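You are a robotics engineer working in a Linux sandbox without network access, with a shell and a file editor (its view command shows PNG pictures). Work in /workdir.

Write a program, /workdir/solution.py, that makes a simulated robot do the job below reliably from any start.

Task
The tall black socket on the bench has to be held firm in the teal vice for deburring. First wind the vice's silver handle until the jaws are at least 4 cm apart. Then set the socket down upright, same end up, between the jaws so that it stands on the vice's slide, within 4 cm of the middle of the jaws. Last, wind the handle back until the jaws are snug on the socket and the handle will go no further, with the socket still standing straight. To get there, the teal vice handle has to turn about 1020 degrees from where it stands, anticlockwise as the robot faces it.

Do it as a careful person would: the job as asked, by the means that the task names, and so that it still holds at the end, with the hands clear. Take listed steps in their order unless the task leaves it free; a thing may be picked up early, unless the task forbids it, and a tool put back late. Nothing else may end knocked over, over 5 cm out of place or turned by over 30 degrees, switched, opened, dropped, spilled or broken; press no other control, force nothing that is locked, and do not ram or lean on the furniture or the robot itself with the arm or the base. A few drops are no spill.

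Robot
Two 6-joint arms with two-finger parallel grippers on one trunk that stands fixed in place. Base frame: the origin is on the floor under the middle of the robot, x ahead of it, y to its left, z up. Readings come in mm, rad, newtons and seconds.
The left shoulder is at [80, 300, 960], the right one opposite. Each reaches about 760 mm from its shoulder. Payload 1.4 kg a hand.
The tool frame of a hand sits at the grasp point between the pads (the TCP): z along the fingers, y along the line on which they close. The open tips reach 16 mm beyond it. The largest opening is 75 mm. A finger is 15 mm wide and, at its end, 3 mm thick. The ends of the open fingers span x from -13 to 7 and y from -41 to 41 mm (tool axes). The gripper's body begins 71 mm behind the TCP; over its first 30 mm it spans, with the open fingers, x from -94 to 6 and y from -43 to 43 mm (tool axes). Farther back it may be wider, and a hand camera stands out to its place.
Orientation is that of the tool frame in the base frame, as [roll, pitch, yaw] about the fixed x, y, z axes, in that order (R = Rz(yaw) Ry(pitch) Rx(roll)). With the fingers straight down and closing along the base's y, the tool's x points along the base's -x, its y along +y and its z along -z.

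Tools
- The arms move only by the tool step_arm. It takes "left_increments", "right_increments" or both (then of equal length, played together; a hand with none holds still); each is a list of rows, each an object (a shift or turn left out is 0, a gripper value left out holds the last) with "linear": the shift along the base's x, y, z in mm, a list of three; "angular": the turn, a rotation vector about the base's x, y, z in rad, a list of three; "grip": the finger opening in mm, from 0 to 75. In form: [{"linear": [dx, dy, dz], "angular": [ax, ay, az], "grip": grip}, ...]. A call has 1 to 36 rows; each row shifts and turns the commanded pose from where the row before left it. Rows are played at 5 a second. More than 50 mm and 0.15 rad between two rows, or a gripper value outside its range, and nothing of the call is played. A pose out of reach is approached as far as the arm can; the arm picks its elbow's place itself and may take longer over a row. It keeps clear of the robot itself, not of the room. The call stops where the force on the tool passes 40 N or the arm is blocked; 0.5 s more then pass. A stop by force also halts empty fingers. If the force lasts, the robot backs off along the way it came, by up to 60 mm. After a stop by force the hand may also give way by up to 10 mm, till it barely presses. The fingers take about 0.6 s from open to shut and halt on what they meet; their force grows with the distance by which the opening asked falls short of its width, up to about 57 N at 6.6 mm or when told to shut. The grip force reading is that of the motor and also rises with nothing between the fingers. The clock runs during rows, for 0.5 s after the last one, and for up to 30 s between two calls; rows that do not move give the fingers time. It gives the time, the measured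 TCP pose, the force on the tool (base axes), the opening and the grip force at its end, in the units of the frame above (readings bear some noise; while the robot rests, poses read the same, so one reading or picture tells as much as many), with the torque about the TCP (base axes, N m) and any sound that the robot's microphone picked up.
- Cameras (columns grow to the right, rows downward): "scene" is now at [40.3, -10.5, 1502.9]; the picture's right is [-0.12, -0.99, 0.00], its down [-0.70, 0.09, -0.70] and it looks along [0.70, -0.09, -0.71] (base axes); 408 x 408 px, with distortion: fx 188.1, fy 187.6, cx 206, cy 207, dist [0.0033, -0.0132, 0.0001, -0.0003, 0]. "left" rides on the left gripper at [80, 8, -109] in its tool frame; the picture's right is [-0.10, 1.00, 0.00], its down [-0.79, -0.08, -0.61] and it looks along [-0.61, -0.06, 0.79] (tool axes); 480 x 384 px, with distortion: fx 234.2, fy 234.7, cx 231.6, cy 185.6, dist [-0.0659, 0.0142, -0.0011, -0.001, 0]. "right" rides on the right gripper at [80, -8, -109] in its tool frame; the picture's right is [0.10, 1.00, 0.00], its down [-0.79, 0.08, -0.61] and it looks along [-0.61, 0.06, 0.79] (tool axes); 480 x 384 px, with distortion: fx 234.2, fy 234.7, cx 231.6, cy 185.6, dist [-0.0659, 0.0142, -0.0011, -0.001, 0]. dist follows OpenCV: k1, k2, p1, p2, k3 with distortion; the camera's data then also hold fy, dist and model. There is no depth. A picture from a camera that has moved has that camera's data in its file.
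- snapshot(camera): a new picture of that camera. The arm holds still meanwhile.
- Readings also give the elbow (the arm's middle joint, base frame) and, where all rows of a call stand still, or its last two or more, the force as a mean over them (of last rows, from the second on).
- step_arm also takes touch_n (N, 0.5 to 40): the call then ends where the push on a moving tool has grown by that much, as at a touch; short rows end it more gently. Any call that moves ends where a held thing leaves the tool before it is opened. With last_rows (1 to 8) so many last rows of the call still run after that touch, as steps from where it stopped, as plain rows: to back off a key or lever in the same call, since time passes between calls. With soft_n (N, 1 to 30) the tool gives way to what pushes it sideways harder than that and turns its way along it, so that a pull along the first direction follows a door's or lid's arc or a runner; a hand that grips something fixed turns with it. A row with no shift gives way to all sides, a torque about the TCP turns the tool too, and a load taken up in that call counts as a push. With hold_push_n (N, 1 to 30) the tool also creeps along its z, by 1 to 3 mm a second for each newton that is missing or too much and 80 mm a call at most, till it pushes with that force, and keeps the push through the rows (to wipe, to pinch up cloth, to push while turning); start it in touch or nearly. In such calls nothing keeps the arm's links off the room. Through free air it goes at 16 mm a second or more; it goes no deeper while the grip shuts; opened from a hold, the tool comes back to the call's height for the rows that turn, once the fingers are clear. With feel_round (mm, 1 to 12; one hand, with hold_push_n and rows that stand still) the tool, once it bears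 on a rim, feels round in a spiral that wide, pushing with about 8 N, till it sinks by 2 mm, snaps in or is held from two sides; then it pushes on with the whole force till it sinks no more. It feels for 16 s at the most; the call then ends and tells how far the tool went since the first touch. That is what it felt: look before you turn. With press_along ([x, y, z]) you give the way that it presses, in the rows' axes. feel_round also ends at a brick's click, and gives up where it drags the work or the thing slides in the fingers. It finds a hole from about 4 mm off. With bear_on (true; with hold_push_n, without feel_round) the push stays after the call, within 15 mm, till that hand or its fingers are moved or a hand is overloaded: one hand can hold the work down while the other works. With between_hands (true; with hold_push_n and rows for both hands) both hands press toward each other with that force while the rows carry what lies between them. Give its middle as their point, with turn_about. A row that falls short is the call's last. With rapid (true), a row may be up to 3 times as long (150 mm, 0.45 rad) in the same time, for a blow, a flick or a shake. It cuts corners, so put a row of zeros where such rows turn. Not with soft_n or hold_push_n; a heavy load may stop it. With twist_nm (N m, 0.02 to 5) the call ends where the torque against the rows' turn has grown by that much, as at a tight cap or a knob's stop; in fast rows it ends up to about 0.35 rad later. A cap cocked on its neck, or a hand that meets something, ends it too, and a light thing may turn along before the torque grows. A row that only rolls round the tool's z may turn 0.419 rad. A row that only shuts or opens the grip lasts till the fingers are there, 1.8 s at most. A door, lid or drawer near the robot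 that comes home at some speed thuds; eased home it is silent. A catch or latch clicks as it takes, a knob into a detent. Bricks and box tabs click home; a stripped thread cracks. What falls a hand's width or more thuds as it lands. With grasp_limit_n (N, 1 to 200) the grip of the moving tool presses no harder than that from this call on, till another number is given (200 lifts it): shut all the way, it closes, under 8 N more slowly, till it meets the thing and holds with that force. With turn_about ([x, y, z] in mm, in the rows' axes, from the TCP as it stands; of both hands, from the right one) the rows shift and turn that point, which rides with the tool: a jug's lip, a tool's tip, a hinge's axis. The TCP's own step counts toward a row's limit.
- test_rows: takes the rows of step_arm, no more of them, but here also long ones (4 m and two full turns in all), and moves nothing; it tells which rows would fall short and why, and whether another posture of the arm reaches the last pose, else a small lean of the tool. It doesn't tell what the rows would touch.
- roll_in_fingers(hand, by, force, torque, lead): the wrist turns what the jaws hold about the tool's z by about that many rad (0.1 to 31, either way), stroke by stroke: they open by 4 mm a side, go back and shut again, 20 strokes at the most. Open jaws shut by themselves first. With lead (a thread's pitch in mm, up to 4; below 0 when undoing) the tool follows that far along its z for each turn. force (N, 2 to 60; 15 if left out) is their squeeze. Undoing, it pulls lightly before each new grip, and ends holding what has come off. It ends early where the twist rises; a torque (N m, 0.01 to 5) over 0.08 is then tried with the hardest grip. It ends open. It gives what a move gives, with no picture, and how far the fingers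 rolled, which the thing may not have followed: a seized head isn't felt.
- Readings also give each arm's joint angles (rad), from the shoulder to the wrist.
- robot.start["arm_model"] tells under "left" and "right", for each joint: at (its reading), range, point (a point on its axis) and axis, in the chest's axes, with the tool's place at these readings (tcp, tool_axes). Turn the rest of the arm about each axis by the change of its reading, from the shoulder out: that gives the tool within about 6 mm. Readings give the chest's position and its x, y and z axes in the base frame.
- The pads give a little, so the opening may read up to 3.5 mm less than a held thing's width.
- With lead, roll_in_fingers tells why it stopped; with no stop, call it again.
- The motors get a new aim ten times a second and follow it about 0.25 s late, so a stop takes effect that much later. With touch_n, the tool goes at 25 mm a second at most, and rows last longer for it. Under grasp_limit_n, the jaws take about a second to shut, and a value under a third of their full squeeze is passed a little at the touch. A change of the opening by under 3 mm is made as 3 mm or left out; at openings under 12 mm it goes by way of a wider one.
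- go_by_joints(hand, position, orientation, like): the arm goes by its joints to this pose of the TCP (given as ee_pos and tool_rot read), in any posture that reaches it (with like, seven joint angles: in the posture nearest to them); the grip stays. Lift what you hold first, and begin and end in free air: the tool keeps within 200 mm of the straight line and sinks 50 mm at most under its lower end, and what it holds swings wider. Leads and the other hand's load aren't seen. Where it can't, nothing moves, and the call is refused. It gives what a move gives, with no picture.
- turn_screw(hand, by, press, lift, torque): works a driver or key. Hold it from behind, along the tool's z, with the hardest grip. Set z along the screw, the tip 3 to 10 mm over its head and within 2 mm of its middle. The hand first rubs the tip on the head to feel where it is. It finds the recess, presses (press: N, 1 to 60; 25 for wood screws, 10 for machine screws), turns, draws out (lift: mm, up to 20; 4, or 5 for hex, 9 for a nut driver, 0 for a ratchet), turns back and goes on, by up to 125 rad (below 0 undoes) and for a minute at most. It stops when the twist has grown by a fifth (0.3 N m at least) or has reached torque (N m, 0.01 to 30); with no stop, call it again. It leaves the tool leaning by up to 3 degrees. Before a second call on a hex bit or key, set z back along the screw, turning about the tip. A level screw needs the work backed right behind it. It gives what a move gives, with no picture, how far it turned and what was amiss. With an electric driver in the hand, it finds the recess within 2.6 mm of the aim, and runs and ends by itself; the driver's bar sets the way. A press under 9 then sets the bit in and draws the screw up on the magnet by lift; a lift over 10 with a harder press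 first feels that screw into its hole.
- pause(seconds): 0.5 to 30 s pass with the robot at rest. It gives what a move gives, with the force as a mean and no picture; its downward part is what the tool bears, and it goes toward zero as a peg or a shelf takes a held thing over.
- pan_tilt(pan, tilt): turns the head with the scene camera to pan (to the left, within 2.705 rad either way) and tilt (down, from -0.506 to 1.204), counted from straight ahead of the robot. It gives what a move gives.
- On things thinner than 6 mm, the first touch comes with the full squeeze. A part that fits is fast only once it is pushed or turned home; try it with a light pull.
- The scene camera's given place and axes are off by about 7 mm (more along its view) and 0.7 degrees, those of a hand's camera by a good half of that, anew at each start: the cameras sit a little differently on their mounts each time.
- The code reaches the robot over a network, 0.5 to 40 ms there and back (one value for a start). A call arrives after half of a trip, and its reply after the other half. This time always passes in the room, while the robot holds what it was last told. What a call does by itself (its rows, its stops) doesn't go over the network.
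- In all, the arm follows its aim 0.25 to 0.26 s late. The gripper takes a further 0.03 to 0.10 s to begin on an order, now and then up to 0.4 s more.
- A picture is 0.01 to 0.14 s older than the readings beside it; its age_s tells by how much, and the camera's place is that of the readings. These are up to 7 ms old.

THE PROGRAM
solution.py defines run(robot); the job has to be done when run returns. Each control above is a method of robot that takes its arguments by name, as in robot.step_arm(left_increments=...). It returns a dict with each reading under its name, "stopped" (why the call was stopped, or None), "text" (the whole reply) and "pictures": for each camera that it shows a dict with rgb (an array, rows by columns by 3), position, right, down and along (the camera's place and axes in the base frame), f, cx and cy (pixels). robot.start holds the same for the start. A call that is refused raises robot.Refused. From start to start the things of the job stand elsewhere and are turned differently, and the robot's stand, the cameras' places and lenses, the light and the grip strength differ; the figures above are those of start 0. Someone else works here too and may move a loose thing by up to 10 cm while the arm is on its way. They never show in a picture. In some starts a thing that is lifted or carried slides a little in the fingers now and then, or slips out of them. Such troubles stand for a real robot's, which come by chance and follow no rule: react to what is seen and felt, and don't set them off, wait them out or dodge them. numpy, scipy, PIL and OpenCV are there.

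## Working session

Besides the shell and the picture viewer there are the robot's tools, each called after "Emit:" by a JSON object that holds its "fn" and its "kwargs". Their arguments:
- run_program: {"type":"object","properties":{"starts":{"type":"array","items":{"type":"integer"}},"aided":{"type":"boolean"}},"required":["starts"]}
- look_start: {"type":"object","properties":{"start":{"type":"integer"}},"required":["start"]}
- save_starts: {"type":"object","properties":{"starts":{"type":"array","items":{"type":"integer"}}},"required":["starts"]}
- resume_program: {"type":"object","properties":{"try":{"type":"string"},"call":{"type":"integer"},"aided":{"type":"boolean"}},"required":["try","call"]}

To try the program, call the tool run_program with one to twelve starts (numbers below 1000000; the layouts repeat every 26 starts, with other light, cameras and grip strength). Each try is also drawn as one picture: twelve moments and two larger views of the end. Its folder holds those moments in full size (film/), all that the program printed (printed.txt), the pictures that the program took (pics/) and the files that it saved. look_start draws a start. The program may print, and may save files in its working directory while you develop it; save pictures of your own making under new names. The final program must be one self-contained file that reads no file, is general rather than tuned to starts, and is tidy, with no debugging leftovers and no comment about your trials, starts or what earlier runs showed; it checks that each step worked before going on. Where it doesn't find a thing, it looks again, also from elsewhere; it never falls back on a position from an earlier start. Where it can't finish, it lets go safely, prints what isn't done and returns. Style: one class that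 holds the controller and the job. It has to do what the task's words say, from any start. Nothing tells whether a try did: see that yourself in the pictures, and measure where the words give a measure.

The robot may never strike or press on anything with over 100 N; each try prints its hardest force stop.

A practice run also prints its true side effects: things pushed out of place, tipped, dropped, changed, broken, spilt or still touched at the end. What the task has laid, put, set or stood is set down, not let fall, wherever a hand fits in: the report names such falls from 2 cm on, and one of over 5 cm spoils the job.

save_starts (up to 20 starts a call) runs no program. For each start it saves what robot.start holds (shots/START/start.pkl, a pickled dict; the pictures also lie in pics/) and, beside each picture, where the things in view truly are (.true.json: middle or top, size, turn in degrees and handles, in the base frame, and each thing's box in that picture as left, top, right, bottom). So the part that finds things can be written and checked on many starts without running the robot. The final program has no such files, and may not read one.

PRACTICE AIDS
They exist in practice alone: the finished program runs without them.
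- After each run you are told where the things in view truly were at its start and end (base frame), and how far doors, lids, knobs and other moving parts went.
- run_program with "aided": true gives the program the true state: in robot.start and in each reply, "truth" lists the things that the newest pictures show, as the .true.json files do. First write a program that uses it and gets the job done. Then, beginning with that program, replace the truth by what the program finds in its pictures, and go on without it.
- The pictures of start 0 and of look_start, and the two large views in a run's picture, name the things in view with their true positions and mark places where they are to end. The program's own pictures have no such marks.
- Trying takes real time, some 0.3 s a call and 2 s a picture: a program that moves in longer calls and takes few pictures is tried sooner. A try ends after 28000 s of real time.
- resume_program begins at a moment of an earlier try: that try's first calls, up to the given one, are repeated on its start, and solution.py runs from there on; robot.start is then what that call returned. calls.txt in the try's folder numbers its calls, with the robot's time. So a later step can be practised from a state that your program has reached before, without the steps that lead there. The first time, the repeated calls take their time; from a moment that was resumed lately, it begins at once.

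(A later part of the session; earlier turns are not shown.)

```bash
cd /workdir && cat src/c_vision.py
```

```text
# ---------------------------------------------------------------- pictures

def make_view(picture):
    """An undistorted picture with its colour cues, its camera's pose as read, and where it is blind."""
    focal, centre = np.array([picture["f"], picture["fy"]]), np.array([picture["cx"], picture["cy"]])
    matrix = np.vstack([np.c_[np.diag(focal), centre], Z])
    rgb = cv2.undistort(picture["rgb"], matrix, np.array(picture["dist"], float)).astype(np.float32)
    rgb = cv2.GaussianBlur(rgb, (0, 0), 0.6)
    soft = cv2.GaussianBlur(rgb, (0, 0), 0.8) + 12
    axes = Rotation.from_matrix(np.array([picture["right"], picture["down"], picture["along"]]).T).as_matrix()
    return Record(rgb=rgb, light=np.log(rgb.mean(2) + 8), focal=focal, centre=centre,
                  teal=np.log((0.7 * soft[..., 1] + 0.3 * soft[..., 2]) / soft[..., 0]),
                  pose=make_pose(picture["position"], axes),
                  blind=np.pad(np.zeros(np.subtract(rgb.shape[:2], 8), np.uint8), 4, constant_values=1))


def project(view, camera, points):
    local = (points - camera[:3, 3]) @ camera[:3, :3]
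    return local[..., :2] / np.maximum(local[..., 2:], 1) * view.focal + view.centre


def pixel_rays(view, camera, pixels):
    return np.c_[(pixels - view.centre) / view.focal, np.ones(len(pixels))] @ camera[:3, :3].T


def sample(image, pixels):
    """The image's values at the nearest pixels."""
    column, row = np.moveaxis(np.clip(pixels + 0.5, 0, np.subtract(image.shape[1::-1], 1)).astype(int), -1, 0)
    return image[row, column]


def normals_of(pixels, ahead):
    return unit(ahead - pixels)[..., ::-1] * (1, -1)


def find_edges(view, pixels, normals, reach, rise=None, cue=None):
    """How far along its normal each pixel's edge lies, and how clear that edge is (0 to 1).

    Where rise is not 0, only an edge at which the cue changes that way counts.
    """
    steps = np.arange(-reach - 2, reach + 2.01, 0.25)
    lines = (pixels[:, None] + steps[:, None] * normals[:, None]).astype(np.float32)
    colours = cv2.remap(view.rgb, lines, None, cv2.INTER_LINEAR, borderMode=cv2.BORDER_REPLICATE)
    contrast = np.linalg.norm(colours[:, 11:-5] - colours[:, 5:-11], axis=2)
    steps = steps[8:-8]
    merit = np.sqrt(contrast) * np.exp(-(steps / reach) ** 2 / 2)
    if cue is not None:
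        values = cv2.remap(cue, lines, None, cv2.INTER_LINEAR, borderMode=cv2.BORDER_REPLICATE)
        agrees = np.clip((values[:, 16:] - values[:, :-16]) * rise[:, None] / 0.2, 0.02, 1)
        merit *= np.where(rise[:, None] != 0, agrees, 1)
    contrast *= np.abs(steps - steps[merit.argmax(1), None]) < 1.6
    crest = np.maximum(contrast - 0.7 * contrast.max(1, keepdims=True), 0) + 1e-9
    return (crest * steps).sum(1) / crest.sum(1), np.clip(merit.max(1) / 4, 0, 1)


def fit_edges(place, targets, normals, weights, values, spread, reach):
    """The values for which place(values) lies on the edges found; spread holds them near zero."""
    def misses(trial):
        return ((place(trial) - targets) * normals).sum(1)

    for _ in range(8):
        miss = misses(values)
        slopes = np.array([misses(values + step) - miss for step in np.diag(spread) / 100]) * 100
        excess = 1 + (4 * miss * weights / reach) ** 2
        pulls = slopes * weights ** 2 / (np.sqrt(excess) if reach > 5 else excess)
        values = values - spread * np.linalg.solve(pulls @ slopes.T + np.eye(len(values)) / 2,
                                                   pulls @ miss + values / spread / 2)
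    return values, np.abs(misses(values))


def finger_outline(opening, side):
    return (FINGER + Y * opening / 2) * (1, side, 1)


def fit_mount(view, mount, opening):
    """The camera's true pose in the tool frame, from the fingers' outline, and the share that fits."""
    fingers = [finger_outline(opening, side) for side in (1, -1)]
    starts, runs = np.vstack([f[:-1] for f in fingers]), np.vstack([np.diff(f, axis=0) for f in fingers])
    points = np.vstack([starts + runs * part for part in (0.17, 0.5, 0.83)])
    normals = normals_of(project(view, mount, points), project(view, mount, points + np.tile(runs, (3, 1)) / 100))
    shifts = np.array(list(product(range(-10, 11), range(-10, 11), range(-18, 19, 3)))) @ mount[:3, :3].T
    pixels = project(view, mount, points - shifts[:, None])
    contrast = np.abs(sample(view.light, pixels + 1.5 * normals) - sample(view.light, pixels - 1.5 * normals))
    shift = shifts[np.minimum(contrast, 0.3).sum(1).argmax()]

    def place(values):
        return project(view, mount, points - values)

    for reach in (4, 3, 2):
        offsets, weights = find_edges(view, place(shift), normals, reach)
        shift, misses = fit_edges(place, place(shift) + offsets[:, None] * normals, normals, weights,
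                                  shift, np.full(3, 10.0), reach)
    return shifted(mount, shift), np.mean((misses < 0.7) & (weights > 0.4))


def blind_to(view, camera, points):
    """Marks the part of the picture that is taken up by the convex body with these points."""
    hull = cv2.convexHull(project(view, camera, points).round().astype(np.int32))
    cv2.fillConvexPoly(view.blind, hull, 1)
    cv2.polylines(view.blind, [hull], True, 1, 6)


def blind_to_gripper(view, mount, opening):
    for side in (1, -1):
        finger = finger_outline(opening, side)
        base = np.array([(7, opening / 2 + 29, -60), (-60, opening / 2 + 29, -70)]) * (1, side, 1)
        blind_to(view, mount, finger[3:11])
        blind_to(view, mount, np.vstack([finger[:4], finger[10:], base]))
    view.blind[int(project(view, mount, np.array([-45.0, 0.0, -48.0]))[1]) - 4:] = 1


def kinds_at(view, camera, solids, pixels):
    depths = ray_depths(solids, camera[:3, 3], pixel_rays(view, camera, pixels))
    return np.where(np.isfinite(depths.min(0)), np.array([body.kind for body in solids])[depths.argmin(0)], "")


def vice_edges(view, camera, solids):
    """Points on the vice's edges that this camera can see, with the way that teal changes across them."""
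    eye, parts = camera[:3, 3], []
    for number, body in enumerate(solids):
        if body.kind in ("handle", "bench"):
            continue
        facing = np.einsum("ekj,ej->ek", body.normals, eye - body.edges[:, 0]) > 0
        sharp = (body.normals[:, 0] * body.normals[:, 1]).sum(1) < 0.7
        for start, end in body.edges[(facing[:, 0] != facing[:, 1]) | (facing.all(1) & sharp)]:
            count = int(min(np.linalg.norm(np.subtract(*project(view, camera, np.array([start, end])))) / 3, 50)) + 1
            points = start + np.outer((np.arange(count) + 0.5) / count, end - start)
            parts.append(np.c_[points, points + unit(end - start), np.full(count, number)])
    points, ahead, numbers = np.split(np.vstack(parts), [3, 6], axis=1)
    numbers = numbers[:, 0].astype(int)
    pixels = project(view, camera, points)
    normals = normals_of(pixels, project(view, camera, ahead))
    before, beyond = (kinds_at(view, camera, solids, pixels + side * normals) for side in (-1.5, 1.5))
    seen = ((ray_depths(solids, eye, points - eye).min(0) > 0.995) & ((points - eye) @ camera[:3, 2] > 20)
            & (sample(view.blind, pixels) == 0) & ((before != beyond) | (numbers == 0))
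            & (before != "handle") & (beyond != "handle"))
    return Record(points=points[seen], pixels=pixels[seen], normals=normals[seen],
                  rise=((beyond == "teal") * 1.0 - (before == "teal"))[seen],
                  moves=np.array([body.moves for body in solids])[numbers[seen]],
                  trust=np.array([1.0 if body.kind == "teal" else 0.5 for body in solids])[numbers[seen]])


def teal_map(view):
    """From -1 where the picture is surely not teal to 1 where it is; 0 where it is blind."""
    cast = np.clip(np.median(view.teal[view.light > np.median(view.light)]), -0.1, 0.1)
    return (np.clip((view.teal - cast / 2 - 0.17) / 0.08, -1, 1) * (view.blind == 0)).astype(np.float32)


def match_teal(view, camera, solids, reach, step):
    """The turn, scale and shift in the picture that lay the vice's teal parts best on its teal pixels."""
    teal = teal_map(view)[::step, ::step]
    grid = np.indices(teal.shape)[::-1].reshape(2, -1).T * step
    drawn = (kinds_at(view, camera, solids, grid) == "teal").reshape(teal.shape).astype(np.float32)
    if not drawn.any():
        return np.eye(2, 3)
    pattern = 2 * drawn - cv2.dilate(drawn, np.ones((9, 9)))
    middle, matches = tuple(np.argwhere(drawn).mean(0)[::-1]), []
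    for degrees, scale in product((0, -3, 3, -6, 6), (1, 0.94, 1.06, 0.88, 1.13)):
        warp = cv2.getRotationMatrix2D(middle, degrees, scale)
        fits = cv2.matchTemplate(np.pad(teal, reach // step), cv2.warpAffine(pattern, warp, teal.shape[::-1]),
                                 cv2.TM_CCORR)
        _, best, _, corner = cv2.minMaxLoc(fits)
        warp[:, 2] = (warp[:, 2] + corner - reach // step) * step
        matches.append((best / scale, warp))
    return max(matches, key=lambda match: match[0])[1]


def fit_vice(view, camera, gap, shapes, spread, search=0, step=2):
    """Fits the camera's pose in the vice frame and the jaws' gap, starting from these.

    shapes(gap) gives the solids; spread is how far position, orientation and gap may be off;
    search is how many pixels round the expected place the vice is looked for first.
    """
    def place(values):
        return project(view, shifted(camera, values[:3], values[3:6]),
                       edges.points - np.outer(edges.moves, X) * (values[6] - fitted[6]))

    fitted, share = np.zeros(7), 0.0
    for reach in ((0,) if search else ()) + (7, 5, 3, 2, 2):
        edges = vice_edges(view, shifted(camera, fitted[:3], fitted[3:6]), shapes(gap + fitted[6]))
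        if len(edges.points) < 20:
            return Record(camera=camera, gap=gap, share=0.0, count=0)
        if reach:
            reach = reach * step / 2 + (step < 2)
            offsets, weights = find_edges(view, edges.pixels, edges.normals, reach, edges.rise, view.teal)
        else:
            warp = match_teal(view, camera, shapes(gap), search, step)
            offsets = ((edges.pixels @ warp[:, :2].T + warp[:, 2] - edges.pixels) * edges.normals).sum(1)
            weights, reach = np.full(len(offsets), 0.1), 20
        fitted, misses = fit_edges(place, edges.pixels + offsets[:, None] * edges.normals, edges.normals,
                                   weights * edges.trust, fitted, np.asarray(spread, float), reach)
        share = np.average((misses < 1) & (weights > 0.3), weights=edges.trust)
    return Record(camera=shifted(camera, fitted[:3], fitted[3:6]), gap=gap + fitted[6], share=share,
                  count=len(edges.points))


def fit_bar(view, camera, gap, angles):
    """Which of these angles the handle's bar has, and how clearly it shows (0 to 1)."""
    spots = np.r_[np.arange(-60, -17, 3), np.arange(18, 61, 3)][:, None]
    along = np.array([bar_direction(angle) for angle in angles])[:, None]
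    points = (BAR_X - gap) * X + SCREW_HEIGHT * Z + spots * along
    aside = unit(np.cross(along, points - camera[:3, 3]))
    pixels = project(view, camera, points + np.array([-7.5, -2.5, 0, 2.5, 7.5])[:, None, None, None] * aside)
    colours = np.log(sample(view.rgb, pixels) + 12)
    contrast = np.minimum(*(np.linalg.norm(colours[1:4] - colours[side], axis=-1).mean(0) for side in (0, 4)))
    seen = sample(view.blind, pixels).max(0) == 0
    merit = (np.minimum(contrast, 0.6) / 0.6 * seen).sum(1) / np.maximum(seen.sum(1), 12)
    best = merit.argmax()
    crest = np.maximum(merit - 0.8 * merit[best], 1e-9) * (np.abs(angles - angles[best]) < 12 * DEG)
    return np.average(angles, weights=crest), merit[best]


def socket_edges(view, camera, middles, axes, solids=()):
    """The outline's pixels, their outward normals and which of them nothing hides."""
    eye = camera[:3, 3]
    points = socket_outline(middles, axes, eye)
    pixels = project(view, camera, points)
    normals = normals_of(pixels, project(view, camera, socket_outline(middles, axes, eye, 0.01)))
    normals *= np.sign(((pixels - pixels.mean(-2, keepdims=True)) * normals).sum(-1, keepdims=True))
    seen = sample(view.blind, pixels) == 0
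    if solids:
        seen &= ray_depths(solids, eye, points - eye).min(0) > 1
    return pixels, normals, seen


def search_socket(view, camera, middles, axes, solids=(), least_seen=16):
    """Which of these poses shows a dark socket against its surroundings best, and how well (up to 1)."""
    axes = np.broadcast_to(axes, middles.shape)
    depth = (middles - camera[:3, 3]) @ camera[:3, 2]
    core = project(view, camera, middles[:, None] + axes[:, None] * np.array([-30, 0, 20, 34])[:, None])
    dark = sample(view.light - cv2.blur(view.light, (71, 71)), core) < -0.15
    likely = np.flatnonzero((depth > 60) & (dark & (sample(view.blind, core) == 0)).any(1))
    if not len(likely):
        return middles[0], axes[0], 0.0
    merits = []
    for some in np.array_split(likely, len(likely) // 2000 + 1):
        pixels, normals, seen = socket_edges(view, camera, middles[some], axes[some], solids)
        normals *= np.maximum(2.5 * view.focal[0] / depth[some], 1.3)[:, None, None]
        inner, outer = sample(view.light, pixels - normals), sample(view.light, pixels + normals)
        body = np.sort(np.where(seen, inner, np.inf), axis=1)[np.arange(len(some)), seen.sum(1) // 3]
        marks = np.clip((outer - inner) / 0.35, -1, 1) - np.clip(inner - body[:, None] - 0.35, 0, 0.5)
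        merits.append((marks * seen).sum(1) / np.maximum(seen.sum(1), least_seen))
    merits = np.concatenate(merits)
    best = likely[merits.argmax()]
    return middles[best], axes[best], merits.max()


def fit_socket(view, camera, middle, axis, spread, solids=()):
    """Refines the socket's middle and axis; spread is how far each may be off."""
    def pose(values):
        return middle + values[:3], turn(values[3:]) @ axis

    def place(values):
        return project(view, camera, socket_outline(*pose(values), camera[:3, 3]))[seen]

    fitted, share = np.zeros(6), 0.0
    size = SOCKET_RADIUS * view.focal[0] / np.linalg.norm(middle - camera[:3, 3])
    for reach in np.clip(size * np.array([0.25, 0.15, 0.1, 0.05]), 1.5, 7).round():
        pixels, normals, seen = socket_edges(view, camera, *pose(fitted), solids)
        if seen.sum() < 5:
            return Record(middle=middle, axis=axis, share=0.0)
        pixels, normals = pixels[seen], normals[seen]
        offsets, weights = find_edges(view, pixels, normals, reach, np.ones(len(pixels)), view.light)
        fitted, misses = fit_edges(place, pixels + (offsets[:, None] + BLUR) * normals, normals, weights,
                                   fitted, np.asarray(spread, float), reach)
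        share = np.mean((misses < 1) & (weights > 0.3))
    return Record(middle=pose(fitted)[0], axis=pose(fitted)[1], share=share)


def find_vice(view):
    """The vice as a camera that looks down on it shows it: its frame, its gap and the bench's edge."""
    teal = (teal_map(view) > 0).astype(np.uint8)
    count, labels, stats, _ = cv2.connectedComponentsWithStats(cv2.dilate(teal, np.ones((11, 11))))
    if count < 2:
        return None
    patch = np.argwhere((labels == 1 + stats[1:, cv2.CC_STAT_AREA].argmax()) & (teal > 0))[:, ::-1]
    ray = unit(pixel_rays(view, view.pose, patch.mean(0, keepdims=True))[0])
    grid = np.indices((121, 121)).reshape(2, -1).T + patch.mean(0).round() - 60
    distance, gap = 900.0, WIDE_GAP - OPENING_TURN * GAP_PER_RAD
    for _ in range(2):
        camera = make_pose((-20, 0, 105) - distance * ray, view.pose[:3, :3])
        distance *= np.sqrt(np.sum(kinds_at(view, camera, vice_solids(gap), grid) == "teal") / len(patch))
    fit = fit_vice(view, make_pose((-20, 0, 105) - distance * ray, view.pose[:3, :3]), gap, vice_solids,
                   [100, 100, 100, 0.002, 0.002, 0.05, 0.3], search=10, step=1)
    if fit.share < 0.5:
        return None
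    origin = apply(view.pose @ np.linalg.inv(fit.camera), np.zeros(3))
    colours = view.rgb + 10
    red = np.argwhere(colours[..., 0] > 1.7 * colours[..., 1:].max(2))[:, ::-1]
    rays = pixel_rays(view, view.pose, red)
    x, y, _ = (view.pose[:3, 3] - origin + rays * (origin[2] - view.pose[2, 3]) / rays[:, 2:]).T
    strips = [(np.abs(y - middle) < 8) & (np.abs(x + 150) < 150) for middle in range(-400, 151, 15)]
    rim = np.array([(y[strip].mean(), x[strip].max()) for strip in strips if strip.sum() > 5])
    if len(rim) < 10:
        return None
    slope, edge = theilslopes(rim[:, 1], rim[:, 0], method="joint")[:2]
    return Record(frame=make_pose(origin, turn(-Z * np.arctan(slope))), gap=fit.gap, bench_edge=edge, fit=fit)
```

```bash
cd /workdir && cat dev/logger.py dev/lib.py dev/notes.sh dev/show.py dev/ed.py && ls dev runs runs/010*
```

```text
# ---- development logger
import pickle, traceback
np.set_printoptions(precision=1, suppress=True, linewidth=200)
LOG, NOTES = [], []
def note(*a):
    NOTES.append(f"{len(LOG):3d} " + " ".join(f"{x:.2f}" if isinstance(x, float) else str(x) for x in a))
class Spy:
    def __init__(s, robot): s.r = robot; s.start = robot.start; s.Refused = robot.Refused; s.truth = {t['name']: t for t in robot.start.get('truth', [])}; s.job = None; H = s.truth.get('teal vice handle'); s.O = H and np.array([H['pivot'][0] + 110, H['pivot'][1], 840.])
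    def __getattr__(s, name):
        def call(**k):
            r = getattr(s.r, name)(**k)
            tag = "/".join(f.name for f in traceback.extract_stack() if hasattr(ViceJob, f.name) and f.name not in ('run', 'play', 'drive'))
            j = s.job; state = None
            if j is not None and j.frame is not None:
                state = pickle.dumps(dict(frame=j.frame, gap=j.gap, bar=j.bar, bench_edge=j.bench_edge, hands=j.hands, first_bar=j.first_bar, gap_looks=j.gap_looks))
            LOG.append((name, tag, k, dict(r), state))
            for t in r.get('truth', []): s.truth[t['name']] = t
            tr = ""
            if s.truth and 'truth' in r:
                H = s.truth['teal vice handle']; O = s.O; now = {t['name'] for t in r['truth']}
                if 'impact socket' in now: S = s.truth['impact socket']; tr += f" S{np.array(S['centre']) - O} t{S['tilt']}"
                if 'teal vice handle' in now: tr += f" H{H['now']:.0f}"
            if name == 'step_arm' and j is not None and j.frame is not None:
                side = next(iter(k)).split('_')[0]; h = j.hands[side]; j.readings = r
                g = arm_pose(h.arm, h.goal)[0] if hasattr(h, 'goal') else j.read_pose(h); p = j.read_pose(h)
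                note(tag, side[0], f"t{r['time_s']:.0f} at{j.tool(h)[:3, 3]} miss{(p - g)[:3, 3]}{np.degrees(turn_between(g, p))} el{r[side + '_joint angles'][3]:.2f} w{r[side + '_grip_width']}" + tr,
                     *([r['stopped']] if r['stopped'] else []), *[l for l in r['text'].split('\n') if 'out of reach' in l or 'sound' in l or 'hear' in l])
            else: note(tag, name, k, tr)
            return r
        return call
def spy_on(name, show):
    f = globals()[name]
    def g(*a, **k):
        r = f(*a, **k); note('     ' + name, show(r, *a, **k)); return r
    globals()[name] = g
def spy_method(name, show):
    f = getattr(ViceJob, name)
    def g(self, *a, **k):
        r = f(self, *a, **k); note('     ' + name, show(self, r, *a)); return r
    setattr(ViceJob, name, g)
spy_on('fit_mount', lambda r, v, m, o: f"{(r[0] - m)[:3, 3]} {r[1]:.2f}")
spy_on('fit_vice', lambda r, v, c, g, *a, **k: f"share {r.share:.2f} n{r.count} d{(r.camera - c)[:3, 3]}{np.degrees(turn_between(c, r.camera))} gap {g:.1f}>{r.gap:.1f}")
spy_on('fit_bar', lambda r, *a: f"{r[0] / DEG:.0f} {r[1]:.2f}")
spy_on('search_socket', lambda r, *a, **k: f"{r[0]} {r[2]:.2f}")
spy_on('fit_socket', lambda r, *a, **k: f"{r.middle} {np.degrees(np.arcsin(r.axis))} {r.share:.2f}")
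spy_method('plan', lambda s, r, m: f"{r[0].side} {r[1] / DEG:.0f} {r[2]}")
def run(robot):
    spy = Spy(robot)
    try:
        spy.job = job = ViceJob(spy); job.run()
    except Exception:
        note(traceback.format_exc()); print(traceback.format_exc())
    finally:
        open('notes.txt', 'w').write("\n".join(NOTES) + "\n"); pickle.dump((dict(robot.start), LOG), open('log.pkl', 'wb'))
import sys,pickle,json,glob,time
from PIL import Image,ImageDraw
exec(''.join(open(f'/workdir/src/{n}.py').read() for n in('a_head','b_geometry','c_vision')))
np.set_printoptions(precision=2,suppress=True,linewidth=170)
def rpy(a): return Rotation.from_euler('xyz',a).as_matrix()
def toolpose(r,h): return make_pose(r[h+'_ee_pos'],rpy(r[h+'_tool_rot']))
def draw(v,pts=(),s=1,box=None,flip=True,text=''):
    a=(255*(v.rgb/255)**.65); a[v.blind>0]*=[.7,.7,1]; im=Image.fromarray(a.astype(np.uint8)); box=box or (0,0,*im.size)
    im=im.crop(box); im=im.resize((im.size[0]*s,im.size[1]*s),Image.BICUBIC); D=ImageDraw.Draw(im)
    for P,c in pts:
        for p in P: x,y=(p-box[:2]+.5)*s; D.rectangle((x-.5,y-.5,x+.5,y+.5),fill=c)
    if flip: im=im.rotate(180)
    ImageDraw.Draw(im).text((3,3),text,fill='yellow'); return im
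def sheet(ims,cols,name='m1.png'):
    w=max(i.size[0] for i in ims); h=max(i.size[1] for i in ims)
    W=Image.new('RGB',(w*cols,h*((len(ims)+cols-1)//cols)))
    for i,im in enumerate(ims): W.paste(im,((i%cols)*w,(i//cols)*h))
    W.save(name)
def thing(r,n):
    t=[t for t in r.get('truth',[]) if t['name']==n]; return t[0] if t else None
def looks(run):
    start,log=pickle.load(open(f'/workdir/runs/{run}/log.pkl','rb')); last=start; mounts={}
    H=thing(start,'teal vice handle'); O=np.array([H['pivot'][0]+110,H['pivot'][1],840.]); ang=1620
    for h in SIDES:
        v=make_view(start['pictures'][h]); nom=np.linalg.inv(toolpose(start,h))@v.pose
        mounts[h]=fit_mount(v,nom,start[h+'_grip_width'])[0]
    S=thing(start,'impact socket')
    for i,(name,tag,k,r,cmd) in enumerate(log):
        if 'left_ee_pos' in r: last=r
        if thing(r,'teal vice handle'): ang=thing(r,'teal vice handle')['now']
        S=thing(r,'impact socket') or S
        if name=='snapshot':
            c=k['camera']; v=make_view(r['pictures'][c]); cam=v.pose
            if c!='scene':
                cam=toolpose(last,c)@mounts[c]; blind_to_gripper(v,mounts[c],last[c+'_grip_width'])
            yield Record(i=i,tag=tag,c=c,view=v,camera=shifted(cam,-O),O=O,ang=ang,gap=ang/60,last=last,mount=mounts.get(c),S=np.array(S['centre'])-O,tilt=S['tilt'],
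                         tool=shifted(toolpose(last,c),-O) if c!='scene' else None)
exec(open('/workdir/src/d_job.py').read())
def load(run):
    return pickle.load(open(glob.glob(f'/workdir/runs/{run}*/log.pkl')[0],'rb'))
def job_at(start,log,n):
    """the job as it stood when call n (1-based, as in notes) returned"""
    j=ViceJob.__new__(ViceJob); j.__dict__.update(pickle.loads(log[n-1][4])); j.readings=start
    for e in log[:n]:
        if 'left_ee_pos' in e[3]: j.readings=e[3]
    j.winder=j.hands['right']; j.robot=Record(snapshot=lambda camera: log[n-1][3]); return j
def origin(start):
    H=thing(start,'teal vice handle'); return np.array([H['pivot'][0]+110,H['pivot'][1],840.])
def relook(run,side):
    """(n, tag, joints, true tool pose in base frame, load, share, job)"""
    start,log=load(run); O=origin(start); out=[]
    for n,(name,tag,k,r,st) in enumerate(log,1):
        if name=='snapshot' and k['camera']==side and 'look_at_vice' in tag:
            j=job_at(start,log,n); h=j.hands[side]; H=thing(r,'teal vice handle')
            f=j.look_at_vice(h,12 if h.located else 25) if 'insert' not in tag else j.look_at_vice(h,6)
            if f: out.append(Record(n=n,tag=tag,q=j.joints(h),T=shifted(j.tool(h),O),load=h.load,share=f.share,h=h,j=j,read=j.read_pose(h),drive=h.drive))
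    return out
#!/bin/bash
# notes.sh run from to
awk -v a=$2 -v b=$3 '$1>=a && $1<=b' /workdir/runs/$1*/notes.txt | sed -E "s/(load|close|open)_vice\///; s/look_at_handle\/look_at_vice\/hand_view//; s/\/hand_view snapshot \{'camera': '([a-z]+)'\}/ PIC \1/; s/ +/ /g; s/\[ /[/g" | cut -c1-${4:-170}
from lib import *
start,log=load(sys.argv[1]); ims=[]; s=int(sys.argv[2])
for n in map(int,sys.argv[3:]):
    name,tag,k,r,_=log[n-1]; v=make_view(r['pictures'][k['camera']]); ims.append(draw(v,s=s,flip=k['camera']!='scene',text=f"{n} {tag}"))
sheet(ims,min(len(ims),4//s if s>1 else 4))
class Ed:
    def __init__(s,p): s.p='/workdir/'+p; s.s=open(s.p).read()
    def rep(s,a,b):
        assert s.s.count(a)==1,(s.s.count(a),a); s.s=s.s.replace(a,b); s.save()
    def between(s,a,b,new):
        assert s.s.count(a)==1,(s.s.count(a),a)
        i=s.s.index(a); j=s.s.index(b,i) if b else len(s.s); s.s=s.s[:i]+new+s.s[j:]; s.save()
    def save(s): open(s.p,'w').write(s.s)
dev:
base.py
e1.py
e2.py
e3.py
e4.py
ed.py
finger.pkl
fit.py
g.pkl
g2.pkl
geo.py
j1.py
k1.py
kin.py
lib.py
logger.py
model2.py
notes.sh
p1.py
poses.pkl
show.py
t1.py
t10.py
t11.py
t12.py
t13.py
t14.py
t15.py
t16.py
t17.py
t2.py
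t3.py
t4.py
t5.py
t6.py
t7.py
t8.py
t9.py
util.py
v1.py
v2.py
v3.py
v4.py
v5.py
v6.py
v7.py

runs:
002_start1
004_start2
005_start2
006_start2
007_start2
008_start0
008_start1
008_start10
008_start11
008_start12
008_start3
008_start4
008_start5
008_start6
008_start7
008_start8
008_start9
009_start2
010_start0
010_start2

runs/010_start0:
calls.txt
film
film.png
log.pkl
notes.txt
pics
printed.txt
solution.py

runs/010_start2:
calls.txt
film
film.png
log.pkl
notes.txt
pics
printed.txt
solution.py
```

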